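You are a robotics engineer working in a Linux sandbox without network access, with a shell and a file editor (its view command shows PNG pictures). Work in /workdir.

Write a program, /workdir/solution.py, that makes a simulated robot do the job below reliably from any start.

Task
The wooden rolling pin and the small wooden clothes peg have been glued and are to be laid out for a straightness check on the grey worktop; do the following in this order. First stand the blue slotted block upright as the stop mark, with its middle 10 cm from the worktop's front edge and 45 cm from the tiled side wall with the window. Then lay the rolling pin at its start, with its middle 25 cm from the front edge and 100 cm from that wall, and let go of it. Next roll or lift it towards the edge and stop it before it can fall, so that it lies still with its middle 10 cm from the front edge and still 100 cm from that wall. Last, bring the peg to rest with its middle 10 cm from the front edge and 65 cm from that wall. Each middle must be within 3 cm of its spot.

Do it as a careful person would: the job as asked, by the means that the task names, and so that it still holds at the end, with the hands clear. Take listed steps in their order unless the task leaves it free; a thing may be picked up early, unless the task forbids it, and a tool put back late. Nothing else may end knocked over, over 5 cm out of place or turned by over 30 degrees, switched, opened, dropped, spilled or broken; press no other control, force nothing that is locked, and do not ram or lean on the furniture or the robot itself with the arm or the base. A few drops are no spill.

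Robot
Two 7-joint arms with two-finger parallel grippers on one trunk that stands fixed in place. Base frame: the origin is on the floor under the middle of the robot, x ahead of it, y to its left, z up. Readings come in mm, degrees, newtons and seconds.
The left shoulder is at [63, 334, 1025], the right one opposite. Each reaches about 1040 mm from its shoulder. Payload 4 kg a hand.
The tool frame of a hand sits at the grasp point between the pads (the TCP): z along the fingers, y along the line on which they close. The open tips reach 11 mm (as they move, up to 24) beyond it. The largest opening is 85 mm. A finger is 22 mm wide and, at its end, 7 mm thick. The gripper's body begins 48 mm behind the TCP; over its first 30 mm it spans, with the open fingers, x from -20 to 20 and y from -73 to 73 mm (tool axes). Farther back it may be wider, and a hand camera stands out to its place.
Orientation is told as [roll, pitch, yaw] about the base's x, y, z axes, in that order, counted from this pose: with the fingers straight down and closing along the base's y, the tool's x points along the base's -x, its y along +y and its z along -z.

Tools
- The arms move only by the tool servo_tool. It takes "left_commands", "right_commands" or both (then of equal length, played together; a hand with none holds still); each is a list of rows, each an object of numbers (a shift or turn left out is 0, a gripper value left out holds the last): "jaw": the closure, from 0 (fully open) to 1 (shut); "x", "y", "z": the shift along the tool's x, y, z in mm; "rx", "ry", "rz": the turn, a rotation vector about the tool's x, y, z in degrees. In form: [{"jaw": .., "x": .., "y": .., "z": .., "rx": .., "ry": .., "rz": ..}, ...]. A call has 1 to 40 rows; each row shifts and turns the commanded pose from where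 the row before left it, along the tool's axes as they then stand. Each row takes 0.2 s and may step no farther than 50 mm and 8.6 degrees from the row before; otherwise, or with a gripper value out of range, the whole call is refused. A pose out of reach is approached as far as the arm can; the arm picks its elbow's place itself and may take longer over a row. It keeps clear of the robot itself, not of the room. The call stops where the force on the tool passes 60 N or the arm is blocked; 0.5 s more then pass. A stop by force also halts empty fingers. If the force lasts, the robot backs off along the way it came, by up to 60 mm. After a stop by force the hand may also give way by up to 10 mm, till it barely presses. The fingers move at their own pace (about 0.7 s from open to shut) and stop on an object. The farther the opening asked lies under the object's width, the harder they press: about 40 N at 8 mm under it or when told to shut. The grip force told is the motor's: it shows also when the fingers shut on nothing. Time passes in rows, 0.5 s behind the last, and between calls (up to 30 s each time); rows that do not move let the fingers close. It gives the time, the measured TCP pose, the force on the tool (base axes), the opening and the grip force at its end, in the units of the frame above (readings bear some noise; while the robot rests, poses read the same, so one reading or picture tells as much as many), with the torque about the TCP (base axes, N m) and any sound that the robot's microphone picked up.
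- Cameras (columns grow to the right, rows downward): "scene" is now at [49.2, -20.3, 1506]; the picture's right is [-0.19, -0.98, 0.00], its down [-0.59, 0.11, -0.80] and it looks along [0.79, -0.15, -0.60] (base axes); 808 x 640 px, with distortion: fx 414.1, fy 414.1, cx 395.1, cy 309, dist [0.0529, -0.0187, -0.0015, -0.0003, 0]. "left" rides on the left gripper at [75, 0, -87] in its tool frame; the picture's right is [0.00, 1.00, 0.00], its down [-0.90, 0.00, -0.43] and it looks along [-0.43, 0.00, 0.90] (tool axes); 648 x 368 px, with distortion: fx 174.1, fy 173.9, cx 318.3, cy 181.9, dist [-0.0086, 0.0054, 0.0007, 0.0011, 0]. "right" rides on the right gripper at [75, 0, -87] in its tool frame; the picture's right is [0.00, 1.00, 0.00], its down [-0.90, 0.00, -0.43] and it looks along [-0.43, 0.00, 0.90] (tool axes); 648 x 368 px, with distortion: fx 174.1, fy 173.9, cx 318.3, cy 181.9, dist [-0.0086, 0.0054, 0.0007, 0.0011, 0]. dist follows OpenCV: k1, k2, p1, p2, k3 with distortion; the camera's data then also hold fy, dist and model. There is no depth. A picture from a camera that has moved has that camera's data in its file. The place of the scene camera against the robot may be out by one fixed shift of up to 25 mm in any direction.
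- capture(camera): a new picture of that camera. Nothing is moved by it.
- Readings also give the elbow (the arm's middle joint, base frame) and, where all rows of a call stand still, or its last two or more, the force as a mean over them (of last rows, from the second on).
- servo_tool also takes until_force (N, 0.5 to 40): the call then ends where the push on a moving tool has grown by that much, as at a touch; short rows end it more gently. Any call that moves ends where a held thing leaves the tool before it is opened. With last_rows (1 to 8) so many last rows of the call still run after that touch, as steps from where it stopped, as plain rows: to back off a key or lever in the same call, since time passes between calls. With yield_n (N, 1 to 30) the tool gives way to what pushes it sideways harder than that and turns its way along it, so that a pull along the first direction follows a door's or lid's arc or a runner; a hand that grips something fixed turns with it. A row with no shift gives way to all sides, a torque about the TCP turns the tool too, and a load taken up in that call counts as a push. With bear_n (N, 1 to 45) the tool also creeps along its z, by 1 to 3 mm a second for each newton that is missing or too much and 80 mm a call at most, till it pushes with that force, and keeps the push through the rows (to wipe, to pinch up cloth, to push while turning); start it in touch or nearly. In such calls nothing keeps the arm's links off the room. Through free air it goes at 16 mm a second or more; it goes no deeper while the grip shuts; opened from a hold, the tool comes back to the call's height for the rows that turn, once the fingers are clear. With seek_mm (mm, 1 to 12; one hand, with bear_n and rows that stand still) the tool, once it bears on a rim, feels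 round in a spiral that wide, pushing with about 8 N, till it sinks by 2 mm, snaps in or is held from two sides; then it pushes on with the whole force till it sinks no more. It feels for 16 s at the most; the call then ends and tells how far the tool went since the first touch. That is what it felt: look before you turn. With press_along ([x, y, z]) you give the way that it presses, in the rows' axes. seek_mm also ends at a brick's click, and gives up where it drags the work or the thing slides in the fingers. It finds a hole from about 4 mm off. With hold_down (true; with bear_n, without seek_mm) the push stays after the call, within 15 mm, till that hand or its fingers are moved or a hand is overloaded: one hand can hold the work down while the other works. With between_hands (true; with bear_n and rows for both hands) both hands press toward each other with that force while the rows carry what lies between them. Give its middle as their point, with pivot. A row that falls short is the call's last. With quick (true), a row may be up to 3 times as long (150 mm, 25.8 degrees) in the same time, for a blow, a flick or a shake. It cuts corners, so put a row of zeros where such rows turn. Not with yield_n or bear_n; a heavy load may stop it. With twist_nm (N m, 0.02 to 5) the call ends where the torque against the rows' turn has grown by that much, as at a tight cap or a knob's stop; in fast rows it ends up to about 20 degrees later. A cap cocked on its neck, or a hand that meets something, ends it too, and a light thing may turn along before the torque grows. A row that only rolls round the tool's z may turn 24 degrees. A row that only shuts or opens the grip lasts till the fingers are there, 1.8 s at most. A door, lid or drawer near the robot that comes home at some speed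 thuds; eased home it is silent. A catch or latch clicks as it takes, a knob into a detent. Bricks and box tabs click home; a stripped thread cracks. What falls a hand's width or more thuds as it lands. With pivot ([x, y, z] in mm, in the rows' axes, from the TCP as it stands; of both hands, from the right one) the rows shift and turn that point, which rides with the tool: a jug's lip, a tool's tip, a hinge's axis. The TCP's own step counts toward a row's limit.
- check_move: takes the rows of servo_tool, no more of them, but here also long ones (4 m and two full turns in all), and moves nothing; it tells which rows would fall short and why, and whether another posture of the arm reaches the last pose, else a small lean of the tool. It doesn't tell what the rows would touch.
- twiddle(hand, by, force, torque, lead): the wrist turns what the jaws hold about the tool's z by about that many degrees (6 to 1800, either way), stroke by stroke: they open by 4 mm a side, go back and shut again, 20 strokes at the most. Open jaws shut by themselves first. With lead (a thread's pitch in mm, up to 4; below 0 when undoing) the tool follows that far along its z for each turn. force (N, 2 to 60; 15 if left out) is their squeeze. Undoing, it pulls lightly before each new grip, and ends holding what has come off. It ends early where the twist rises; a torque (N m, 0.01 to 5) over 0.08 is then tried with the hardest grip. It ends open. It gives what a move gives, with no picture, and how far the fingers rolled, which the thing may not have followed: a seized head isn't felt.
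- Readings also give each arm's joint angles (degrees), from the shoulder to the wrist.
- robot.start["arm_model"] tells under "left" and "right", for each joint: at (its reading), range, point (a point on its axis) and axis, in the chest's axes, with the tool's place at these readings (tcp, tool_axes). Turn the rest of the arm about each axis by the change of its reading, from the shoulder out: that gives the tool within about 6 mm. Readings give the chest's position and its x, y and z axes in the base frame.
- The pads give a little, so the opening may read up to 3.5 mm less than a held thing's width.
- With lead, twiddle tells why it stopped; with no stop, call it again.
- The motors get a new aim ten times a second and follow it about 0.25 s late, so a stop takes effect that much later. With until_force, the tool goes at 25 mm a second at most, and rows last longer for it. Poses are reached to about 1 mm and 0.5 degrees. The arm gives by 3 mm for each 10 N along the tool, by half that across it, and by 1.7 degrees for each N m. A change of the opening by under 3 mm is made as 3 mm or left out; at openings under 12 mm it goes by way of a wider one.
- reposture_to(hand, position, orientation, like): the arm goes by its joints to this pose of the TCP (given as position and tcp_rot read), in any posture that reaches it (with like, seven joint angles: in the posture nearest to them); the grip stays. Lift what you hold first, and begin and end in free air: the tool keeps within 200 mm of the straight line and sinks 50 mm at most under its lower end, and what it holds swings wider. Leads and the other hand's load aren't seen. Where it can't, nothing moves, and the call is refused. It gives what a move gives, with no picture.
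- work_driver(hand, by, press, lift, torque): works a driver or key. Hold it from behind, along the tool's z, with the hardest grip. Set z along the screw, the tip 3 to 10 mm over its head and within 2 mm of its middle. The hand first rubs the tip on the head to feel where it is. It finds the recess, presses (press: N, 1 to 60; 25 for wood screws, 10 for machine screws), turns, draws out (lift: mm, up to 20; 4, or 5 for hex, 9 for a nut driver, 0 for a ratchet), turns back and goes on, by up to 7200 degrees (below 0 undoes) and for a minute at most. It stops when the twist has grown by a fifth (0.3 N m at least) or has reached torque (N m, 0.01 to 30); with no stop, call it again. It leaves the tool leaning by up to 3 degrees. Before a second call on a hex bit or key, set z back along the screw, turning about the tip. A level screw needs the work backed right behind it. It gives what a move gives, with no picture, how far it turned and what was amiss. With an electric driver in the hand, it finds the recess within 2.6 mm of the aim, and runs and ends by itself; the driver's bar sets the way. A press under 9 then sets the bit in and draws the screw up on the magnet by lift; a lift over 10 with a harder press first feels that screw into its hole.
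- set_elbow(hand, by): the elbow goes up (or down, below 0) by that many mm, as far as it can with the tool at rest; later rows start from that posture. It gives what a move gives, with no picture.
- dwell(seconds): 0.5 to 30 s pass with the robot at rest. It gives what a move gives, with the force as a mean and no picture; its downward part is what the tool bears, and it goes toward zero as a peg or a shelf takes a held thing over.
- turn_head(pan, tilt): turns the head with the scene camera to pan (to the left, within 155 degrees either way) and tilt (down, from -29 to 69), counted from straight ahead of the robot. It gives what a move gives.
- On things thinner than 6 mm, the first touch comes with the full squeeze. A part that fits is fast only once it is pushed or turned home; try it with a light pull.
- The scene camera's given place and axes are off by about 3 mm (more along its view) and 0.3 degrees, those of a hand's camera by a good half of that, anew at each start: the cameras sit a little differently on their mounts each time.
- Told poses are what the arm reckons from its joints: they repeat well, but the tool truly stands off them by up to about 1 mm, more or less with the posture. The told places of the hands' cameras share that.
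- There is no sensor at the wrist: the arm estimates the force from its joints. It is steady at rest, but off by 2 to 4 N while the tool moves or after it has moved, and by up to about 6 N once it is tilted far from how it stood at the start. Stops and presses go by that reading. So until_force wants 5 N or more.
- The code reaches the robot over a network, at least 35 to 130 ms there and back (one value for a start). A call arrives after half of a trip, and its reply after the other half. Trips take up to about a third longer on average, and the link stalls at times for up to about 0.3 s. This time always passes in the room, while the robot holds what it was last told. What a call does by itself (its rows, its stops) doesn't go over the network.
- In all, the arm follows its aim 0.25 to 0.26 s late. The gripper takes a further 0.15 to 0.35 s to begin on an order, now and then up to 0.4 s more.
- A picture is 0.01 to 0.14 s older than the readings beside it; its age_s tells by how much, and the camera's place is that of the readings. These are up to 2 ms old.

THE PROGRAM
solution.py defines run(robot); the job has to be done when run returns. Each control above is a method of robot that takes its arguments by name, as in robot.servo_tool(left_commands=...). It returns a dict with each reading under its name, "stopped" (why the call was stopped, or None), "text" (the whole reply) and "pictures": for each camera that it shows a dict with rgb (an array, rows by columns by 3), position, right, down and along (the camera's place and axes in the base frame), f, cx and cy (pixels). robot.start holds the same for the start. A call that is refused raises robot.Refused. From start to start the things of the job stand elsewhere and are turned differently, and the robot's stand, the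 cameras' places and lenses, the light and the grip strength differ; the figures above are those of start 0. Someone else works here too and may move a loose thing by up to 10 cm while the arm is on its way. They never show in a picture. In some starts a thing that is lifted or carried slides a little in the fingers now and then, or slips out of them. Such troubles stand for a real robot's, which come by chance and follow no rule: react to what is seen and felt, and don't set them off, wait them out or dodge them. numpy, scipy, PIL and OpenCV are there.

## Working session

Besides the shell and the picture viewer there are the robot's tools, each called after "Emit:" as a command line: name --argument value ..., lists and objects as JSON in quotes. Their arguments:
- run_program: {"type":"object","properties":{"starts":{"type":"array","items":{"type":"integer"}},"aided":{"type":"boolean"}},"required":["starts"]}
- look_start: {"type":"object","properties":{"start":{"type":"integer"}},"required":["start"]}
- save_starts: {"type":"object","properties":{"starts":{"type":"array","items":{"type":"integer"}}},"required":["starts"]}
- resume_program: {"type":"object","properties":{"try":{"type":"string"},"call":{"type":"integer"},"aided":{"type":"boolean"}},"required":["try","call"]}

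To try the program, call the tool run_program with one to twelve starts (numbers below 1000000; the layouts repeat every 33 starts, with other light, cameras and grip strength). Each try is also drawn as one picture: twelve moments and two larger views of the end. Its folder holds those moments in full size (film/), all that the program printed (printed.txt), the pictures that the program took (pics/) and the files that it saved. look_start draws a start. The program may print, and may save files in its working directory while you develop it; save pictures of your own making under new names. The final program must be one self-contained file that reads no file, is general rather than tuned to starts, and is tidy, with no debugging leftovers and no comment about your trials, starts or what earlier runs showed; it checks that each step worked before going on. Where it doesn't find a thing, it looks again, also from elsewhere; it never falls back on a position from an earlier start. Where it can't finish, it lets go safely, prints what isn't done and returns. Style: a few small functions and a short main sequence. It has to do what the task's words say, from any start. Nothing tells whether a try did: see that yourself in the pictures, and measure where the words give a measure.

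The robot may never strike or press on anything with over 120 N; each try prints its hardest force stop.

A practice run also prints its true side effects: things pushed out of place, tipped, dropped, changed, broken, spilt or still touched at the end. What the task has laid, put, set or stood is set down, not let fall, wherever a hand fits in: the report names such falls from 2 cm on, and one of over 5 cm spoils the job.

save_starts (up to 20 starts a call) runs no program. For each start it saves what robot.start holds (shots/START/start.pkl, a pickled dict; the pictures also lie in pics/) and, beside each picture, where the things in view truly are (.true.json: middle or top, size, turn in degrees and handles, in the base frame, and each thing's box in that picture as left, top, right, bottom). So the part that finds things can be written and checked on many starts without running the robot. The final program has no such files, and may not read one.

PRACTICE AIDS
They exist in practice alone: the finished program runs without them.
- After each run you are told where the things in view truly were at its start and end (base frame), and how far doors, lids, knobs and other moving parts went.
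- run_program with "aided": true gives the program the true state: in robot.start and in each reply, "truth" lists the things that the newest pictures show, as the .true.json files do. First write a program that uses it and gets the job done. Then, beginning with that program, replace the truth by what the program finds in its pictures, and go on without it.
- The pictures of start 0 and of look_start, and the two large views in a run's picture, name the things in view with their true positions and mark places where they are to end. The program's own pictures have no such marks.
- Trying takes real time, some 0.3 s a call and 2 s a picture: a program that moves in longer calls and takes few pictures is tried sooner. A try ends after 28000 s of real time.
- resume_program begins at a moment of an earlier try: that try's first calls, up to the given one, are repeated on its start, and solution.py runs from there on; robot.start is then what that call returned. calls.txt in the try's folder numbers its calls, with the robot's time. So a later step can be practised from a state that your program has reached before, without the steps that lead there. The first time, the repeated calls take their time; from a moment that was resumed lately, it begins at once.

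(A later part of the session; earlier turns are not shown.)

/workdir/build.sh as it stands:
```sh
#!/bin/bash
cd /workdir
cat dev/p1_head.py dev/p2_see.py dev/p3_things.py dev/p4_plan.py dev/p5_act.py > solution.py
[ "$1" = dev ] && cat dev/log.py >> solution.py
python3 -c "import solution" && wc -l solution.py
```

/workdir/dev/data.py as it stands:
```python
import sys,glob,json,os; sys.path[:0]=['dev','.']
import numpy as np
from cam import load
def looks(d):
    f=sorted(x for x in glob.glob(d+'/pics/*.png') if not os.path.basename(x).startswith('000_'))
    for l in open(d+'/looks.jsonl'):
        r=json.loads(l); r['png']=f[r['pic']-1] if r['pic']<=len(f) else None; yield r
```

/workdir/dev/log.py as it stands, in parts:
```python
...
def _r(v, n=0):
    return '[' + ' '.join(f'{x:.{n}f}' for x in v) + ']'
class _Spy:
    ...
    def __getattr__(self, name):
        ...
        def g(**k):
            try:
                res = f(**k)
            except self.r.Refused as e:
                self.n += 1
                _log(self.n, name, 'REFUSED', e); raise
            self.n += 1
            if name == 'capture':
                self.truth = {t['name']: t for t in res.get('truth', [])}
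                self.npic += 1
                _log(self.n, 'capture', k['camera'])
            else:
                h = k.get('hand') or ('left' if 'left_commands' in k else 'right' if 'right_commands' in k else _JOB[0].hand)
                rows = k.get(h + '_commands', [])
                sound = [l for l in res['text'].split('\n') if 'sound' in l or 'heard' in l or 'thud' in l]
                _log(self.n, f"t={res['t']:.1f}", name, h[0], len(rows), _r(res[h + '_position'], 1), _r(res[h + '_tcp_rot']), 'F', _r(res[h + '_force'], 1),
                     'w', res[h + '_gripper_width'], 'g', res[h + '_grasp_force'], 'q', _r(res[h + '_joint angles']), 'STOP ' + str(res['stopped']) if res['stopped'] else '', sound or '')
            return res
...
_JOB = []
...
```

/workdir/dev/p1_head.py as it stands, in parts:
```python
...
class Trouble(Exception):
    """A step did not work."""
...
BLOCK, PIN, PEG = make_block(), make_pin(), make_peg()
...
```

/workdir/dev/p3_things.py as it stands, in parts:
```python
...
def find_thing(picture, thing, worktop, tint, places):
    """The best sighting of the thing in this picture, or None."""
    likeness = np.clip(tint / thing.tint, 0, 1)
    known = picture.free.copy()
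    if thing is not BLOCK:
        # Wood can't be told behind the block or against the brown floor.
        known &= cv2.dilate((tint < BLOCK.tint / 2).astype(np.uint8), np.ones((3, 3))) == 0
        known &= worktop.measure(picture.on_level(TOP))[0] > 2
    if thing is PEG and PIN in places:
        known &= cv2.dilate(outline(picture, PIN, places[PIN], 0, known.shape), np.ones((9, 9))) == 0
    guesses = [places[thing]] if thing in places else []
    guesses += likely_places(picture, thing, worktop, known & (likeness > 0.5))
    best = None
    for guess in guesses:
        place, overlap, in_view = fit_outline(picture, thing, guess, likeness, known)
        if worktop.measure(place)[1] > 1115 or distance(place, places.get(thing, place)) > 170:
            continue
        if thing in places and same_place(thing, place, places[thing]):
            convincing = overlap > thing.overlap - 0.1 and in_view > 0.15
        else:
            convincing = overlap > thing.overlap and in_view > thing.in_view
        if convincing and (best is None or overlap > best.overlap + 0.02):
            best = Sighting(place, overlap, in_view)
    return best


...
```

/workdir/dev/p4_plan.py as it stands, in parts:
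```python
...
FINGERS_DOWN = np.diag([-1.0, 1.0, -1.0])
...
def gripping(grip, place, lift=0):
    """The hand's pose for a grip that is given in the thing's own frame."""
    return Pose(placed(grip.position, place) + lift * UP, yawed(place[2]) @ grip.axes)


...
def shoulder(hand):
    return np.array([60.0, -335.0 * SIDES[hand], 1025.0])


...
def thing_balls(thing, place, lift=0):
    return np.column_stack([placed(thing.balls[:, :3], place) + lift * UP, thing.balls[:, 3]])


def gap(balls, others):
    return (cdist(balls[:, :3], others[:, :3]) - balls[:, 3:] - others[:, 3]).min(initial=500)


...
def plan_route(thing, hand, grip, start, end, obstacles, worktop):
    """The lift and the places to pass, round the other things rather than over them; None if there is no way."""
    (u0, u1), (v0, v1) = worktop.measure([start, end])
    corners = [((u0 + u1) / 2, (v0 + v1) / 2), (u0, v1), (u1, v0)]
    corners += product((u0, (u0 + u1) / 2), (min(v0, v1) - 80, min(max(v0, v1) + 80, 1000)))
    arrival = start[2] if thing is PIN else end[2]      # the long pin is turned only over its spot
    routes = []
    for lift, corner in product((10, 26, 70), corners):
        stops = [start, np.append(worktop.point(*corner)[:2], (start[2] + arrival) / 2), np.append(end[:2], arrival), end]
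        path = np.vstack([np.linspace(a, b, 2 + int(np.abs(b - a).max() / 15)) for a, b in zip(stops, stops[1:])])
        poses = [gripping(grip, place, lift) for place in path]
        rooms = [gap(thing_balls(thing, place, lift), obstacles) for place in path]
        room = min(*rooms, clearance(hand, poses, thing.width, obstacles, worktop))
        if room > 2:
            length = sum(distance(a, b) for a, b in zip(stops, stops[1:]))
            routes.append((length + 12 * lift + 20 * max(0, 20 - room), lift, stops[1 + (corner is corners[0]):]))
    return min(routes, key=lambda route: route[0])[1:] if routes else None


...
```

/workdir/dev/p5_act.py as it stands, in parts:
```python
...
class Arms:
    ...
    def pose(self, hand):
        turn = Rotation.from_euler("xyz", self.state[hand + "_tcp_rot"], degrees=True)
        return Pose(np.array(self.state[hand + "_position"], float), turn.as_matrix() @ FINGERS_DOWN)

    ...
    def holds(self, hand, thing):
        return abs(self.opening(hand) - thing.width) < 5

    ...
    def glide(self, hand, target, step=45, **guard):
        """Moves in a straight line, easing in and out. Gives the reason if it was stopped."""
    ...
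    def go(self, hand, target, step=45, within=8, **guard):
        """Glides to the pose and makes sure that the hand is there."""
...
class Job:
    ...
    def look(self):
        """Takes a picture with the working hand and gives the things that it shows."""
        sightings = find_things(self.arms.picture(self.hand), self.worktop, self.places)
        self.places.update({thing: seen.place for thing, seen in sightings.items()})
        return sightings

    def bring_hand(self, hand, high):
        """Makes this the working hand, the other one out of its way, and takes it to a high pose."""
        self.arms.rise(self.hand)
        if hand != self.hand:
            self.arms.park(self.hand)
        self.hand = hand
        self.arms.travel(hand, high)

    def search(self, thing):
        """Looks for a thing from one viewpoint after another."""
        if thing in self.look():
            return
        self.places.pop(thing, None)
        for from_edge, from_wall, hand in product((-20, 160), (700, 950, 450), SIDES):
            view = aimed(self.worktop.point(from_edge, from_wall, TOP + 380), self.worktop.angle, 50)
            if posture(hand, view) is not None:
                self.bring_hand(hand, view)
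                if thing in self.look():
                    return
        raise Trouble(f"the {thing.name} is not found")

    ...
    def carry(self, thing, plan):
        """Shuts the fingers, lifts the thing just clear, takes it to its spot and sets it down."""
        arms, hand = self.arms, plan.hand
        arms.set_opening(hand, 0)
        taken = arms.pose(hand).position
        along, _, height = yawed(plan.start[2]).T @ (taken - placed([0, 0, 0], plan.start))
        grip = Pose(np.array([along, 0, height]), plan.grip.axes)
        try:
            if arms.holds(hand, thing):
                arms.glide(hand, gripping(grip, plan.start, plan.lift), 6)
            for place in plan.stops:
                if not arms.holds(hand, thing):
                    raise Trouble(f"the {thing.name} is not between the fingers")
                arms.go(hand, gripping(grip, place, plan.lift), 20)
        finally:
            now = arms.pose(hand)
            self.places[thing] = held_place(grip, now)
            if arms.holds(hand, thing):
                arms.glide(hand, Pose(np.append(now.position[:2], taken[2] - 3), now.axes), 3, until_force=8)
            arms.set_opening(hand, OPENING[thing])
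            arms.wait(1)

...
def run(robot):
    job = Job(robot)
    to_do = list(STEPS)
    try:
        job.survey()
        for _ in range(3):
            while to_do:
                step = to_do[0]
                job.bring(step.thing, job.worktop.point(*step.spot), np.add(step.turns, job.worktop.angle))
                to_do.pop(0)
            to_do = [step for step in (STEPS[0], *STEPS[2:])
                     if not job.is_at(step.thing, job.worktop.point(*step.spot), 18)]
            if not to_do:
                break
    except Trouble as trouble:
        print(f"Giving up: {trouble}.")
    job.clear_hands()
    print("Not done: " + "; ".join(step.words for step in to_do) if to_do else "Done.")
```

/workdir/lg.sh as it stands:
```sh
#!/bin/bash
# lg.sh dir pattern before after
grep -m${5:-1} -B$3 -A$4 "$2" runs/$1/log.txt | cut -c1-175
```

Emit:
run_program --starts '[1,2,4,12,13,14,15,16,17,18,19,20]' --aided true

```text
start 1: the program ran to its end; ended at 278 s after 141 calls; force stops 0; side effects: none; picture: runs/009_start1/film.png
truly, at the start (base frame, mm): blue slotted block middle [1044.0, -469.0, 1013.0], turned -90.0 degrees; grey worktop top [840.0, 200.0, 920.0], turned -90.0 degrees; rolling pin middle [929.0, -118.0, 948.0], turned 0.0 degrees; wooden dolly peg middle [717.0, -399.0, 927.0], turned -90.0 degrees
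truly, at the end (base frame, mm): blue slotted block middle [593.0, -498.0, 1013.0], turned -60.0 degrees; grey worktop top [840.0, 200.0, 920.0], turned -90.0 degrees; rolling pin middle [595.0, 53.0, 948.0], turned -90.0 degrees; wooden dolly peg middle [595.0, -298.0, 927.0], turned -90.0 degrees
truly, parts that move: dishwasher water valve turns from 0 (shut) to 180 (open) degrees: 180 at the start, 180 to 180 on the way, 180 at the end; top baking drawer slides from 0 (shut) to 400 (open) mm: 0 at the start, 0 to 0 on the way, 0 at the end; second baking drawer slides from 0 (shut) to 400 (open) mm: 0 at the start, 0 to 0 on the way, 0 at the end; kitchen scale tare button slides from 0 (shut) to 2 (open) mm: -0 at the start, -0 to -0 on the way, -0 at the end
Trying again: the peg is not where it was expected.
Done.

start 2: the program ran to its end; ended at 230 s after 108 calls; force stops 0; side effects: none; picture: runs/009_start2/film.png
truly, at the start (base frame, mm): blue slotted block middle [840.0, -785.0, 1013.0], turned -90.0 degrees; grey worktop top [740.0, 50.0, 920.0], turned -90.0 degrees; rolling pin middle [744.0, -99.0, 948.0], turned 0.0 degrees; wooden dolly peg middle [806.0, -466.0, 927.0], turned -90.0 degrees; orange half middle [715.0, 75.0, 949.0], turned -90.0 degrees
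truly, at the end (base frame, mm): blue slotted block middle [491.0, -648.0, 1013.0], turned -90.0 degrees; grey worktop top [740.0, 50.0, 920.0], turned -90.0 degrees; rolling pin middle [494.0, -95.0, 948.0], turned -90.0 degrees; wooden dolly peg middle [494.0, -448.0, 927.0], turned -90.0 degrees
truly, parts that move: top baking drawer slides from 0 (shut) to 400 (open) mm: 0 at the start, 0 to 0 on the way, 0 at the end; second baking drawer slides from 0 (shut) to 400 (open) mm: 0 at the start, 0 to 0 on the way, 0 at the end; kitchen scale tare button slides from 0 (shut) to 2 (open) mm: -0 at the start, -0 to -0 on the way, -0 at the end
Done.

start 4: the program ran to its end; ended at 219 s after 101 calls; force stops 0; side effects: none; picture: runs/009_start4/film.png
truly, at the start (base frame, mm): blue slotted block middle [912.0, 249.0, 1013.0], turned -45.0 degrees; grey worktop top [488.0, 700.0, 920.0], turned -45.0 degrees; rolling pin middle [823.0, 488.0, 948.0], turned 45.0 degrees; wooden dolly peg middle [946.0, 388.0, 927.0], turned -45.0 degrees
truly, at the end (base frame, mm): blue slotted block middle [808.0, 30.0, 1013.0], turned -75.0 degrees; grey worktop top [488.0, 700.0, 920.0], turned -45.0 degrees; rolling pin middle [419.0, 424.0, 948.0], turned -45.0 degrees; wooden dolly peg middle [671.0, 176.0, 927.0], turned -46.0 degrees
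truly, parts that move: top baking drawer slides from 0 (shut) to 400 (open) mm: 0 at the start, 0 to 0 on the way, 0 at the end; second baking drawer slides from 0 (shut) to 400 (open) mm: 0 at the start, 0 to 0 on the way, 0 at the end; kitchen scale tare button slides from 0 (shut) to 2 (open) mm: -0 at the start, -0 to -0 on the way, -0 at the end
Done.

start 12: the program ran to its end; ended at 246 s after 113 calls; force stops 0; side effects: none; picture: runs/009_start12/film.png
truly, at the start (base frame, mm): blue slotted block middle [890.0, 2.0, 1013.0], turned -45.0 degrees; grey worktop top [452.0, 736.0, 920.0], turned -45.0 degrees; rolling pin middle [676.0, 654.0, 948.0], turned 45.0 degrees; wooden dolly peg middle [884.0, 514.0, 927.0], turned -45.0 degrees; orange half middle [417.0, 736.0, 949.0], turned -45.0 degrees
truly, at the end (base frame, mm): blue slotted block middle [769.0, 65.0, 1013.0], turned -45.0 degrees; grey worktop top [452.0, 736.0, 920.0], turned -45.0 degrees; rolling pin middle [379.0, 464.0, 948.0], turned -45.0 degrees; wooden dolly peg middle [631.0, 211.0, 927.0], turned -45.0 degrees
truly, parts that move: dishwasher water valve turns from 0 (shut) to 180 (open) degrees: 180 at the start, 180 to 180 on the way, 180 at the end; top baking drawer slides from 0 (shut) to 400 (open) mm: 0 at the start, 0 to 0 on the way, 0 at the end; second baking drawer slides from 0 (shut) to 400 (open) mm: 0 at the start, 0 to 0 on the way, 0 at the end
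Done.

start 13: the program ran to its end; ended at 215 s after 101 calls; force stops 0; side effects: none; picture: runs/009_start13/film.png
truly, at the start (base frame, mm): blue slotted block middle [938.0, 123.0, 1013.0], turned -45.0 degrees; grey worktop top [488.0, 630.0, 920.0], turned -45.0 degrees; rolling pin middle [754.0, 393.0, 948.0], turned 45.0 degrees; wooden dolly peg middle [785.0, 152.0, 927.0], turned -45.0 degrees
truly, at the end (base frame, mm): blue slotted block middle [811.0, -33.0, 1013.0], turned -45.0 degrees; grey worktop top [488.0, 630.0, 920.0], turned -45.0 degrees; rolling pin middle [416.0, 353.0, 948.0], turned -45.0 degrees; wooden dolly peg middle [668.0, 106.0, 927.0], turned -45.0 degrees
truly, parts that move: dishwasher water valve turns from 0 (shut) to 180 (open) degrees: 180 at the start, 180 to 180 on the way, 180 at the end; upper dishwasher rack slides from 0 (shut) to 440 (open) mm: 400 at the start, 400 to 400 on the way, 400 at the end; top baking drawer slides from 0 (shut) to 400 (open) mm: 0 at the start, 0 to 0 on the way, 0 at the end; second baking drawer slides from 0 (shut) to 400 (open) mm: 0 at the start, 0 to 0 on the way, 0 at the end; kitchen scale tare button slides from 0 (shut) to 2 (open) mm: -0 at the start, -0 to -0 on the way, -0 at the end
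Done.

start 14: the program ran to its end; ended at 210 s after 104 calls; force stops 0; side effects: none; picture: runs/009_start14/film.png
truly, at the start (base frame, mm): blue slotted block middle [1033.0, -423.0, 1013.0], turned -90.0 degrees; grey worktop top [840.0, 150.0, 920.0], turned -90.0 degrees; rolling pin middle [951.0, -58.0, 948.0], turned 0.0 degrees; wooden dolly peg middle [839.0, -406.0, 927.0], turned -90.0 degrees; orange half middle [815.0, 175.0, 949.0], turned -90.0 degrees; orange half middle [815.0, 255.0, 949.0], turned -90.0 degrees
truly, at the end (base frame, mm): blue slotted block middle [593.0, -551.0, 1013.0], turned -90.0 degrees; grey worktop top [840.0, 150.0, 920.0], turned -90.0 degrees; rolling pin middle [596.0, 6.0, 948.0], turned -90.0 degrees; wooden dolly peg middle [595.0, -351.0, 927.0], turned -90.0 degrees
truly, parts that move: top baking drawer slides from 0 (shut) to 400 (open) mm: 0 at the start, 0 to 0 on the way, 0 at the end; second baking drawer slides from 0 (shut) to 400 (open) mm: 0 at the start, 0 to 0 on the way, 0 at the end; kitchen scale tare button slides from 0 (shut) to 2 (open) mm: -0 at the start, -0 to -0 on the way, -0 at the end
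Done.

start 15: the program ran to its end; ended at 252 s after 121 calls; force stops 0; side effects: none; picture: runs/009_start15/film.png
truly, at the start (base frame, mm): blue slotted block middle [874.0, -529.0, 1013.0], turned -90.0 degrees; grey worktop top [840.0, 200.0, 920.0], turned -90.0 degrees; rolling pin middle [824.0, -169.0, 948.0], turned 0.0 degrees; wooden dolly peg middle [728.0, -241.0, 927.0], turned -90.0 degrees
truly, at the end (base frame, mm): blue slotted block middle [591.0, -495.0, 1013.0], turned -90.0 degrees; grey worktop top [840.0, 200.0, 920.0], turned -90.0 degrees; rolling pin middle [594.0, 59.0, 948.0], turned -90.0 degrees; wooden dolly peg middle [593.0, -296.0, 927.0], turned -90.0 degrees
truly, parts that move: top baking drawer slides from 0 (shut) to 400 (open) mm: 0 at the start, 0 to 0 on the way, 0 at the end; second baking drawer slides from 0 (shut) to 400 (open) mm: 0 at the start, 0 to 0 on the way, 0 at the end; kitchen scale tare button slides from 0 (shut) to 2 (open) mm: -0 at the start, -0 to -0 on the way, -0 at the end
Trying again: the right hand is 53 mm short: stopped in row 8 (right hand): the held thing left the tool; the commanded pose is now the measured one.
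Done.

start 16: the program ran to its end; ended at 219 s after 102 calls; force stops 0; side effects: none; picture: runs/009_start16/film.png
truly, at the start (base frame, mm): blue slotted block middle [1017.0, -604.0, 1013.0], turned -90.0 degrees; grey worktop top [840.0, 150.0, 920.0], turned -90.0 degrees; rolling pin middle [886.0, -157.0, 948.0], turned 0.0 degrees; wooden dolly peg middle [703.0, -431.0, 927.0], turned -90.0 degrees
truly, at the end (base frame, mm): blue slotted block middle [593.0, -550.0, 1013.0], turned -60.0 degrees; grey worktop top [840.0, 150.0, 920.0], turned -90.0 degrees; rolling pin middle [596.0, 5.0, 948.0], turned -90.0 degrees; wooden dolly peg middle [595.0, -350.0, 927.0], turned -90.0 degrees
truly, parts that move: top baking drawer slides from 0 (shut) to 400 (open) mm: 0 at the start, 0 to 0 on the way, 0 at the end; second baking drawer slides from 0 (shut) to 400 (open) mm: 0 at the start, 0 to 0 on the way, 0 at the end; kitchen scale tare button slides from 0 (shut) to 2 (open) mm: -0 at the start, -0 to -0 on the way, -0 at the end
Done.

start 17: the program ran to its end; ended at 213 s after 102 calls; force stops 0; side effects: none; picture: runs/009_start17/film.png
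truly, at the start (base frame, mm): blue slotted block middle [605.0, -640.0, 1013.0], turned -90.0 degrees; grey worktop top [740.0, 50.0, 920.0], turned -90.0 degrees; rolling pin middle [703.0, -203.0, 948.0], turned 0.0 degrees; wooden dolly peg middle [887.0, -436.0, 927.0], turned -90.0 degrees; orange half middle [715.0, 75.0, 949.0], turned -90.0 degrees
truly, at the end (base frame, mm): blue slotted block middle [499.0, -646.0, 1013.0], turned -90.0 degrees; grey worktop top [740.0, 50.0, 920.0], turned -90.0 degrees; rolling pin middle [492.0, -93.0, 948.0], turned -89.0 degrees; wooden dolly peg middle [494.0, -446.0, 927.0], turned -89.0 degrees
truly, parts that move: dishwasher water valve turns from 0 (shut) to 180 (open) degrees: 180 at the start, 180 to 180 on the way, 180 at the end; top baking drawer slides from 0 (shut) to 400 (open) mm: 0 at the start, 0 to 0 on the way, 0 at the end; second baking drawer slides from 0 (shut) to 400 (open) mm: 0 at the start, 0 to 0 on the way, 0 at the end; kitchen scale tare button slides from 0 (shut) to 2 (open) mm: -0 at the start, -0 to -0 on the way, -0 at the end
Done.

start 18: the program ran to its end; ended at 236 s after 121 calls; force stops 0; side effects: none; picture: runs/009_start18/film.png
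truly, at the start (base frame, mm): blue slotted block middle [742.0, -577.0, 1013.0], turned -90.0 degrees; grey worktop top [740.0, 50.0, 920.0], turned -90.0 degrees; rolling pin middle [780.0, -283.0, 948.0], turned 0.0 degrees; wooden dolly peg middle [443.0, -368.0, 927.0], turned -90.0 degrees; orange half middle [715.0, 75.0, 949.0], turned -90.0 degrees; orange half middle [715.0, 155.0, 949.0], turned -90.0 degrees; top baking drawer middle [633.0, 74.0, 793.0], slid to 0.0 (shut 0.0, open 400.0); beech serving board middle [755.0, 115.0, 926.0], turned -90.0 degrees
truly, at the end (base frame, mm): blue slotted block middle [495.0, -642.0, 1013.0], turned -89.0 degrees; grey worktop top [740.0, 50.0, 920.0], turned -90.0 degrees; rolling pin middle [495.0, -87.0, 948.0], turned -90.0 degrees; wooden dolly peg middle [494.0, -443.0, 927.0], turned -90.0 degrees
truly, parts that move: top baking drawer slides from 0 (shut) to 400 (open) mm: 0 at the start, 0 to 0 on the way, 0 at the end; second baking drawer slides from 0 (shut) to 400 (open) mm: 0 at the start, 0 to 0 on the way, 0 at the end; kitchen scale tare button slides from 0 (shut) to 2 (open) mm: -0 at the start, -0 to -0 on the way, -0 at the end
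Trying again: the right hand is 47 mm short: stopped in row 16 (right hand): the held thing left the tool; the commanded pose is now the measured one.
Done.

start 19: the program ran to its end; ended at 314 s after 161 calls; force stops 0; side effects: none; picture: runs/009_start19/film.png
truly, at the start (base frame, mm): blue slotted block middle [1029.0, -474.0, 1013.0], turned -90.0 degrees; grey worktop top [840.0, 150.0, 920.0], turned -90.0 degrees; rolling pin middle [865.0, -351.0, 948.0], turned 0.0 degrees; wooden dolly peg middle [600.0, -228.0, 927.0], turned -90.0 degrees; orange half middle [815.0, 175.0, 949.0], turned -90.0 degrees
truly, at the end (base frame, mm): blue slotted block middle [594.0, -551.0, 1013.0], turned -90.0 degrees; grey worktop top [840.0, 150.0, 920.0], turned -90.0 degrees; rolling pin middle [596.0, 5.0, 948.0], turned -90.0 degrees; wooden dolly peg middle [594.0, -352.0, 927.0], turned -90.0 degrees
truly, parts that move: top baking drawer slides from 0 (shut) to 400 (open) mm: 0 at the start, 0 to 0 on the way, 0 at the end; second baking drawer slides from 0 (shut) to 400 (open) mm: 0 at the start, 0 to 0 on the way, 0 at the end
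Trying again: the right hand is 8 mm short: None.
Trying again: the peg is out of sight.
Done.

start 20: the program ran to its end; ended at 213 s after 102 calls; force stops 0; side effects: none; picture: runs/009_start20/film.png
truly, at the start (base frame, mm): blue slotted block middle [856.0, -374.0, 1013.0], turned -90.0 degrees; grey worktop top [840.0, 200.0, 920.0], turned -90.0 degrees; rolling pin middle [894.0, -24.0, 948.0], turned 0.0 degrees; wooden dolly peg middle [832.0, -243.0, 927.0], turned -90.0 degrees; orange half middle [815.0, 225.0, 949.0], turned -90.0 degrees
truly, at the end (base frame, mm): blue slotted block middle [593.0, -498.0, 1013.0], turned -89.0 degrees; grey worktop top [840.0, 200.0, 920.0], turned -90.0 degrees; rolling pin middle [596.0, 55.0, 948.0], turned -90.0 degrees; wooden dolly peg middle [596.0, -297.0, 927.0], turned -91.0 degrees
truly, parts that move: top baking drawer slides from 0 (shut) to 400 (open) mm: 0 at the start, 0 to 0 on the way, 0 at the end; second baking drawer slides from 0 (shut) to 400 (open) mm: 0 at the start, 0 to 0 on the way, 0 at the end; kitchen scale tare button slides from 0 (shut) to 2 (open) mm: -0 at the start, -0 to -0 on the way, -0 at the end
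Done.
```

```bash
cd /workdir && python3 dev/t9.py 'runs/009_*' | cut -c1-220; grep -v '^      ' runs/009_start19/log.txt | grep -B7 -A1 'mm short: None' | cut -c1-150; ./lg.sh 009_start19 'out of sight' 9 12 | grep -v 'block\|rolli '; for s in 15 18; do grep -v '^      ' runs/009_start$s/log.txt | grep -m1 -B2 -A4 'left the tool' | cut -c1-130;done; grep -h MOVE runs/009_*/log.txt | grep -v 'lift 10'
```

```text
009_start1   | block n15 ov 0.88/0.98 e 1.9/4.9  | g pin n31 ov 0.95/0.97 e 2.0/11.8  | peg n25 ov 0.76/0.86 e 1.8/5.1 
      moved peg call 21 [ 718. -398.  180.] -> [755.0, -467.0, 927.0] -93.0 tilt 0 seen
009_start12  | block n11 ov 0.91/0.97 e 4.4/7.7  | g pin n26 ov 0.91/0.96 e 5.1/13.6  | peg n25 ov 0.75/0.85 e 3.7/11.0 
009_start13  | block n14 ov 0.86/0.97 e 3.6/6.4 [(83, 16, 1.0, 0.2)] | g pin n23 ov 0.92/0.97 e 2.5/12.4  | peg n13 ov 0.80/0.87 e 1.8/4.7 
009_start14  | block n11 ov 0.95/0.98 e 1.4/9.7  | g pin n18 ov 0.94/0.96 e 2.8/7.3  | peg n17 ov 0.83/0.89 e 1.1/4.3 
009_start15  | block n20 ov 0.88/0.97 e 2.2/10.3  | g pin n27 ov 0.94/0.97 e 4.5/11.3  | peg n23 ov 0.72/0.87 e 2.8/6.4 
      moved peg call 95 [ 643. -275.    0.] -> [689.0, -256.0, 927.0] -90.0 tilt 0 seen
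009_start16  | block n11 ov 0.94/0.98 e 4.3/7.4  | g pin n21 ov 0.93/0.97 e 1.9/9.9  | peg n14 ov 0.81/0.90 e 2.3/4.9 
009_start17  | block n11 ov 0.92/0.98 e 1.3/2.6  | g pin n22 ov 0.93/0.95 e 2.5/7.0  | peg n24 ov 0.64/0.79 e 2.8/4.5 
009_start18  | block n20 ov 0.81/0.97 e 2.9/5.7  | g pin n32 ov 0.94/0.96 e 3.4/5.9  | peg n11 ov 0.77/0.84 e 3.0/4.3 
      moved block call 30 [ 541. -631.   -0.] -> [617.0, -617.0, 1013.0] -88.0 tilt 0 seen
009_start19  | block n23 ov 0.87/0.97 e 3.7/6.6  | g pin n31 ov 0.95/0.97 e 3.6/7.3 [(143, 17, 0.99, 0.24)] | peg n29 ov 0.73/0.86 e 2.4/5.4 
      moved peg call 131 [ 797. -352.   -0.] -> [748.0, -319.0, 927.0] -91.0 tilt 0 NOT SEEN
009_start2   | block n12 ov 0.92/0.98 e 3.0/4.3  | g pin n22 ov 0.75/0.96 e 3.9/15.0  | peg n21 ov 0.74/0.86 e 2.0/5.8 
009_start20  | block n12 ov 0.83/0.97 e 2.3/5.4  | g pin n24 ov 0.95/0.97 e 1.8/9.2  | peg n20 ov 0.79/0.87 e 2.1/7.1 
009_start4   | block n11 ov 0.97/0.98 e 2.5/3.1  | g pin n21 ov 0.95/0.97 e 0.9/3.6  | peg n23 ov 0.74/0.86 e 1.5/2.6 
26 t=62.1 servo_tool r 37 [607.1 -549.5 1060.9] [2 75 -178] F [-2.9 3.7 -1.9] w 67.8 g 42.3 q [-89 50 -74 124 7 -26 45]  
27 t=63.1 servo_tool r 2 [608.6 -549.8 1060.8] [2 76 -178] F [-7.6 5.6 12.3] w 67.8 g 42.5 q [-88 50 -74 124 8 -26 45]  
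28 t=64.0 servo_tool r 2 [609.1 -549.7 1060.7] [1 76 -179] F [-9.3 6.1 24.6] w 67.8 g 42.5 q [-88 51 -74 124 8 -26 45]  
29 t=65.6 servo_tool r 13 [609.9 -550.0 1060.8] [1 76 -179] F [-4.9 3.9 -1.7] w 67.8 g 42.7 q [-88 51 -74 124 9 -27 44] STOP stopped in row 5 (right h
30 t=67.6 servo_tool r 1 [610.0 -550.0 1060.9] [1 76 -179] F [-3.6 3.7 -1.8] w 85.1 g 0.0 q [-88 51 -74 124 9 -27 44]  
31 t=69.1 dwell r 0 [610.0 -550.0 1060.8] [1 76 -179] F [-3.6 3.7 -1.9] w 85.1 g 0.0 q [-88 51 -74 124 9 -27 44]  
32 t=71.9 servo_tool r 11 [494.4 -550.5 1088.6] [1 76 -179] F [-1.5 2.0 -2.4] w 85.1 g 0.0 q [-114 50 -90 134 14 -18 41]  
!! Trying again: the right hand is 8 mm short: None.
33 capture right
      peg   true [794 -351 927] yaw -90.0 tilt 0 seen [797 -352 -0] ov 0.91 iv 1.00 err [2.5 -0.6]
130 t=261.5 servo_tool r 8 [792.3 -351.8 949.3] [-0 20 -180] F [-1.1 0.3 -0.8] w 35.5 g 0.0 q [-2 49 0 52 -1 59 3]  
131 capture right
      peg   true [748 -319 927] yaw -91.0 tilt 0
132 t=264.5 servo_tool r 11 [751.6 -352.1 1062.0] [-0 20 -180] F [-0.6 2.1 -1.4] w 35.5 g 0.1 q [-2 40 0 48 -1 71 3]  
!! Trying again: the peg is out of sight.
133 capture right
      peg   true [748 -319 927] yaw -91.0 tilt 0
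134 t=267.7 servo_tool r 9 [633.6 -347.4 1239.7] [-0 20 -180] F [-1.3 2.2 -1.0] w 35.5 g 0.0 q [-2 25 0 41 -1 94 2]  
135 t=270.8 reposture_to r 0 [475.9 -301.2 1300.3] [-0 50 180] F [-2.1 2.6 -0.9] w 35.5 g 0.0 q [10 -17 1 94 9 54 -12]  
136 capture right
      peg   true [748 -319 927] yaw -91.0 tilt 0 seen [750 -318 178] ov 0.73 iv 1.00 err [2.0 0.8]
== MOVE peg right tilt 20 grip [-4 0 29] [750 -318 358] -> [596 -351 360] lift 10 stops 2
137 t=275.8 reposture_to r 0 [650.6 -319.0 1239.7] [-0 20 178] F [-2.2 0.8 -0.2] w 35.5 g 0.0 q [2 29 1 35 1 96 -3]  
89 t=195.3 servo_tool r 1 [723.7 -240.1 950.4] [0 20 -180] F [-1.2 1.2 2.4] w 12.9 g 24.8 q [8 40 -1 70 5 51 -12]  
90 t=196.7 servo_tool r 4 [724.0 -239.5 960.1] [0 20 -180] F [0.0 1.7 0.1] w 12.9 g 25.4 q [8 40 -1 69 5 52 -11]  
91 t=198.9 servo_tool r 13 [637.9 -275.3 958.9] [0 20 -180] F [0.1 2.0 0.2] w 0.0 g 19.9 q [5 28 -2 90 5 42 -10] STOP stopped in r
92 t=200.4 servo_tool r 1 [637.9 -275.1 959.1] [0 20 -180] F [0.0 2.0 0.1] w 36.0 g 0.1 q [5 28 -2 90 5 42 -10]  
93 t=202.0 dwell r 0 [637.9 -275.1 959.0] [0 20 -180] F [0.1 2.0 0.2] w 36.0 g 0.1 q [5 28 -2 90 5 42 -10]  
94 t=204.8 servo_tool r 11 [596.3 -275.2 1071.6] [0 20 -180] F [0.1 1.1 -1.2] w 36.0 g 0.1 q [5 17 -2 84 4 58 -9]  
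!! Trying again: the right hand is 53 mm short: stopped in row 8 (right hand): the held thing left the tool; the commanded pose is
24 t=54.4 servo_tool r 1 [756.6 -576.3 1042.8] [0 65 180] F [-1.8 -3.1 -0.4] w 68.0 g 24.8 q [-34 35 -6 94 -110 26 128]  
25 t=55.8 servo_tool r 4 [756.3 -576.5 1051.0] [0 65 179] F [-0.8 -0.9 -5.2] w 68.0 g 24.4 q [-34 34 -6 94 -108 25 126]  
26 t=59.6 servo_tool r 22 [554.1 -630.7 1053.0] [1 65 -180] F [0.5 -1.0 0.4] w 20.7 g 1.4 q [-54 22 1 116 -99 49 134] STOP stopped
27 t=61.5 servo_tool r 1 [553.7 -630.7 1052.8] [1 65 -180] F [0.7 -1.9 0.8] w 85.1 g 0.1 q [-54 22 1 116 -99 49 134]  
28 t=63.1 dwell r 0 [553.7 -630.7 1052.9] [1 65 -180] F [0.7 -1.9 0.7] w 85.1 g 0.0 q [-54 22 1 116 -99 49 134]  
29 t=65.9 servo_tool r 11 [444.8 -630.3 1103.2] [1 65 -180] F [0.5 -0.6 -1.7] w 85.1 g 0.0 q [-65 11 8 120 -83 62 125]  
!! Trying again: the right hand is 47 mm short: stopped in row 16 (right hand): the held thing left the tool; the commanded pose i
== MOVE rolling pin left tilt 35 grip [-4 0 33] [524 454 45] -> [419 351 -45] lift 70 stops 2
== MOVE rolling pin right tilt 35 grip [-4 0 33] [869 -351 360] -> [746 -1 360] lift 26 stops 2
== MOVE rolling pin left tilt 35 grip [-4 0 33] [535 533 45] -> [421 421 -45] lift 26 stops 2
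```

```bash
cd /workdir && sed -n '/^21 /,/^37 /p' runs/009_start19/log.txt | grep -v 'rolli\|peg  ' | cut -c1-170; ls runs/009_start19/film; for s in 1 14 16; do grep -v '^      ' runs/009_start$s/log.txt | grep -m1 -A6 'w 6[78]' | cut -c1-130; echo; done
```

```text
21 capture right
      block true [1029 -474 1013] yaw -90.0 tilt 0 seen [1033 -475 -1] ov 0.98 iv 0.73 err [4.3 -0.5]
22 t=49.8 servo_tool r 8 [1045.6 -474.6 1042.2] [-1 75 178] F [-2.2 3.2 -2.1] w 85.1 g 0.0 q [-16 70 -21 31 -19 7 40]  
23 capture right
      block true [1029 -474 1013] yaw -90.0 tilt 0 seen [1033 -475 -1] ov 0.99 iv 0.49 err [3.6 -0.5]
24 t=52.3 servo_tool r 1 [1045.6 -474.2 1042.4] [0 76 179] F [-3.8 3.4 -2.3] w 67.8 g 42.8 q [-17 70 -23 32 -18 6 41]  
25 t=53.7 servo_tool r 4 [1046.0 -475.2 1043.2] [-2 75 178] F [-2.4 3.1 -4.7] w 67.8 g 42.6 q [-16 70 -20 30 -19 8 39]  
26 t=62.1 servo_tool r 37 [607.1 -549.5 1060.9] [2 75 -178] F [-2.9 3.7 -1.9] w 67.8 g 42.3 q [-89 50 -74 124 7 -26 45]  
27 t=63.1 servo_tool r 2 [608.6 -549.8 1060.8] [2 76 -178] F [-7.6 5.6 12.3] w 67.8 g 42.5 q [-88 50 -74 124 8 -26 45]  
28 t=64.0 servo_tool r 2 [609.1 -549.7 1060.7] [1 76 -179] F [-9.3 6.1 24.6] w 67.8 g 42.5 q [-88 51 -74 124 8 -26 45]  
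29 t=65.6 servo_tool r 13 [609.9 -550.0 1060.8] [1 76 -179] F [-4.9 3.9 -1.7] w 67.8 g 42.7 q [-88 51 -74 124 9 -27 44] STOP stopped in row 5 (right hand): the force on t
30 t=67.6 servo_tool r 1 [610.0 -550.0 1060.9] [1 76 -179] F [-3.6 3.7 -1.8] w 85.1 g 0.0 q [-88 51 -74 124 9 -27 44]  
31 t=69.1 dwell r 0 [610.0 -550.0 1060.8] [1 76 -179] F [-3.6 3.7 -1.9] w 85.1 g 0.0 q [-88 51 -74 124 9 -27 44]  
32 t=71.9 servo_tool r 11 [494.4 -550.5 1088.6] [1 76 -179] F [-1.5 2.0 -2.4] w 85.1 g 0.0 q [-114 50 -90 134 14 -18 41]  
!! Trying again: the right hand is 8 mm short: None.
33 capture right
      block true [595 -551 1013] yaw -90.0 tilt 0 seen [599 -551 -1] ov 0.99 iv 0.98 err [4.2 -0.2]
== MOVE block right tilt 65 grip [12 0 122] [599 -551 -1] -> [596 -551 -0] lift 10 stops 2
34 t=74.7 servo_tool r 7 [494.8 -550.3 1240.7] [1 76 -179] F [-3.0 1.8 -2.7] w 85.1 g 0.1 q [-128 40 -113 117 7 8 31]  
35 t=81.3 reposture_to r 0 [502.1 -550.1 1239.7] [-0 65 179] F [-2.5 2.9 -1.4] w 85.1 g 0.1 q [-55 -5 -1 108 -69 51 88]  
36 t=82.0 servo_tool r 1 [502.1 -550.1 1239.8] [-0 65 179] F [-2.5 3.0 -1.1] w 85.1 g 0.0 q [-55 -5 -1 108 -69 51 88]  
37 capture right
00_0s.png
01_22s.png
02_50s.png
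03_75s.png
04_95s.png
05_113s.png
06_133s.png
07_163s.png
08_194s.png
09_229s.png
10_276s.png
11_314s.png
57 t=109.2 servo_tool r 1 [1058.5 -470.0 1042.1] [3 85 -178] F [1.3 2.0 0.6] w 68.0 g 39.8 q [-10 72 6 33 44 -16 -48]  
58 t=110.5 servo_tool r 4 [1059.3 -469.5 1042.5] [2 85 -178] F [-0.9 2.4 -2.3] w 68.0 g 40.1 q [-11 72 4 32 51 -16 -52]  
59 t=118.7 servo_tool r 38 [605.1 -492.7 1058.9] [2 85 -148] F [-0.9 2.4 -2.4] w 68.0 g 39.4 q [-42 38 10 111 80 -86 -31]  
60 t=119.6 servo_tool r 2 [605.5 -491.6 1052.0] [-2 85 -152] F [-1.0 1.9 -1.6] w 68.0 g 39.6 q [-42 39 10 111 80 -86 -31]  
61 t=121.8 servo_tool r 8 [605.4 -491.0 1042.0] [3 85 -147] F [-3.9 2.3 5.3] w 68.0 g 39.7 q [-42 41 10 112 80 -86 -29]  
62 t=123.8 servo_tool r 1 [605.3 -491.1 1042.1] [4 85 -146] F [-2.4 2.0 1.0] w 85.3 g 0.1 q [-42 41 10 112 80 -86 -28]  
63 t=125.3 dwell r 0 [605.3 -491.1 1042.0] [3 85 -147] F [-2.4 2.0 1.0] w 85.3 g 0.1 q [-42 41 10 112 80 -86 -28]  

24 t=52.5 servo_tool r 1 [1046.5 -422.2 1042.8] [-1 75 180] F [1.9 -0.6 -3.3] w 67.9 g 30.7 q [-13 68 -20 35 -14 4 33]  
25 t=54.0 servo_tool r 4 [1047.0 -423.8 1043.5] [-1 75 179] F [0.9 0.5 -5.8] w 67.9 g 30.6 q [-12 68 -17 34 -15 5 31]  
26 t=59.7 servo_tool r 26 [823.9 -630.9 1060.9] [1 75 180] F [1.1 0.0 -6.7] w 67.9 g 30.5 q [-60 59 -59 80 9 -8 42]  
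27 t=60.7 servo_tool r 2 [823.9 -632.0 1053.5] [-0 75 178] F [0.7 1.7 -6.7] w 67.9 g 30.2 q [-60 60 -59 80 9 -8 42]  
28 t=65.3 servo_tool r 20 [607.3 -550.1 1052.8] [-0 75 180] F [0.9 2.1 -6.8] w 67.9 g 30.7 q [-88 49 -72 124 12 -26 39]  
29 t=66.3 servo_tool r 2 [607.3 -550.1 1052.7] [-0 75 180] F [0.8 2.1 -6.8] w 67.9 g 30.4 q [-88 49 -72 124 12 -26 39]  
30 t=68.5 servo_tool r 8 [606.7 -550.9 1043.3] [-1 75 179] F [-0.5 1.9 -6.9] w 67.9 g 30.5 q [-87 50 -71 125 13 -28 40] STOP stopp

24 t=54.4 servo_tool r 1 [1032.4 -603.8 1041.9] [-1 85 179] F [0.2 1.6 -0.1] w 68.0 g 35.7 q [-22 77 6 23 75 -25 -78]  
25 t=55.9 servo_tool r 4 [1033.8 -603.6 1042.9] [-1 84 179] F [-1.3 1.6 -2.7] w 68.0 g 36.2 q [-21 77 7 22 78 -24 -82]  
26 t=63.7 servo_tool r 36 [606.1 -544.9 1057.8] [4 85 -146] F [-0.9 2.4 -3.9] w 68.0 g 35.7 q [-53 42 -0 102 87 -82 -36]  
27 t=64.7 servo_tool r 2 [606.6 -542.7 1052.1] [0 85 -150] F [-2.1 3.1 -3.8] w 68.0 g 36.0 q [-53 42 -0 103 87 -82 -35]  
28 t=67.2 servo_tool r 9 [606.9 -542.1 1042.2] [-1 85 -151] F [0.7 1.7 2.9] w 68.0 g 36.1 q [-53 43 -0 103 87 -82 -34]  
29 t=68.8 servo_tool r 1 [606.8 -542.2 1042.2] [-2 85 -152] F [-1.3 1.7 -0.6] w 85.2 g 0.1 q [-53 43 -0 103 87 -82 -34]  
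30 t=70.4 dwell r 0 [606.8 -542.2 1042.1] [-2 85 -152] F [-1.3 1.7 -0.6] w 85.2 g 0.0 q [-53 43 -0 103 87 -82 -34]  
```

```bash
cd /workdir && cat > dev/ed.py <<'EOF'
def edit(path, *pairs):
    s=open(path).read()
    for a,b in pairs:
        assert s.count(a)==1,(path,a,s.count(a))
        s=s.replace(a,b)
    open(path,'w').write(s)
EOF
python3 - <<'EOF'
import sys; sys.path.insert(0,'/workdir/dev')
from ed import edit
edit('dev/p4_plan.py',("product((10, 26, 70), corners)","product((10, 19), corners)"))
edit('dev/p3_things.py',
 ('''            convincing = overlap > thing.overlap - 0.1 and in_view > 0.15
''','''            convincing = overlap > thing.overlap - 0.1 and in_view > 0.15
            place = place if in_view > 0.45 else places[thing]      # a glimpse only confirms the place
'''))
edit('dev/p5_act.py',
 ('''            if arms.holds(hand, thing):
                arms.glide(hand, gripping(grip, plan.start, plan.lift), 6)
            for place in plan.stops:
                if not arms.holds(hand, thing):
                    raise Trouble(f"the {thing.name} is not between the fingers")
                arms.go(hand, gripping(grip, place, plan.lift), 20)
''','''            if not arms.holds(hand, thing):
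                raise Trouble(f"the {thing.name} is not between the fingers")
            arms.glide(hand, gripping(grip, plan.start, plan.lift), 6)
            for place in plan.stops:
                level = arms.pose(hand).position[2] - taken[2]
                if not arms.holds(hand, thing) or arms.glide(hand, gripping(grip, place, level), 20):
                    raise Trouble(f"the {thing.name} has slipped or is held up")
'''),
 ('''    def bring_hand(self''','''    def sees(self, thing):
        """Whether a new picture shows enough of the thing to measure it."""
        sighting = self.look().get(thing)
        return sighting is not None and sighting.in_view > thing.in_view

    def bring_hand(self'''),
 ('''        if thing in self.look():
            return
        self.places.pop''','''        if self.sees(thing):
            return
        self.places.pop'''),
 ('''                if thing in self.look():
                    return''','''                if self.sees(thing):
                    return'''),
 ("step.spot), 18)]","step.spot), 20)]"))
edit('dev/log.py',
 ('''                sound = [''','''                gp = ''
                if _JOB and BLOCK in _JOB[0].places:
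                    R = Rotation.from_euler('xyz', res[h + '_tcp_rot'], degrees=True).as_matrix() @ FINGERS_DOWN
                    el = np.array(res[h + '_elbow']); wr = np.array(res[h + '_position']) - 309.5 * R[:, 2]
                    b = np.array([(*p, 50) for p in np.vstack([np.linspace(shoulder(h), el, 10), np.linspace(el, wr, 10)])])
                    gp = f'armgap {gap(b, thing_balls(BLOCK, _JOB[0].places[BLOCK])):.0f} elz {el[2]:.0f}'
                sound = ['''),
 ("""_r(res[h + '_joint angles']), ""","""_r(res[h + '_joint angles']), gp, """))
EOF
python3 dev/t8.py | egrep 'NOPLAN|L19| S0|^( 4|12|13|23)'; ./build.sh dev
```

```text
 4 l t85 x12 y0>-30 L10 n2 | l t35 x-4 y0>0 L10 n2 | l t30 x-4 y0>-90 L10 n2 | l t70 x-15 y0>0 L10 n2 |  1.8s
12 r t75 x12 y0>0 L10 n2 | l t30 x-4 y0>0 L10 n2 | l t30 x-4 y0>-90 L10 n2 | l t50 x-11 y0>0 L10 n2 |  1.6s
13 r t85 x12 y0>0 L10 n2 | l t35 x-4 y0>0 L10 n2 | l t30 x-4 y0>-90 L10 n2 | l t40 x-9 y0>0 L10 n2 |  2.1s
19 r t75 x12 y0>0 L10 n2 | r t35 x-4 y0>0 L19 n2 | l t35 x-4 y0>-90 L10 n2 | r t20 x-24 y20>0 L10 n2 |  2.1s
23 r t65 x12 y0>0 L10 n2 | l t35 x-4 y0>0 L10 n2 | l t35 x-4 y0>-90 L10 n2 | r t70 x-15 y0>0 L10 n2 |  1.8s
896 solution.py
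```

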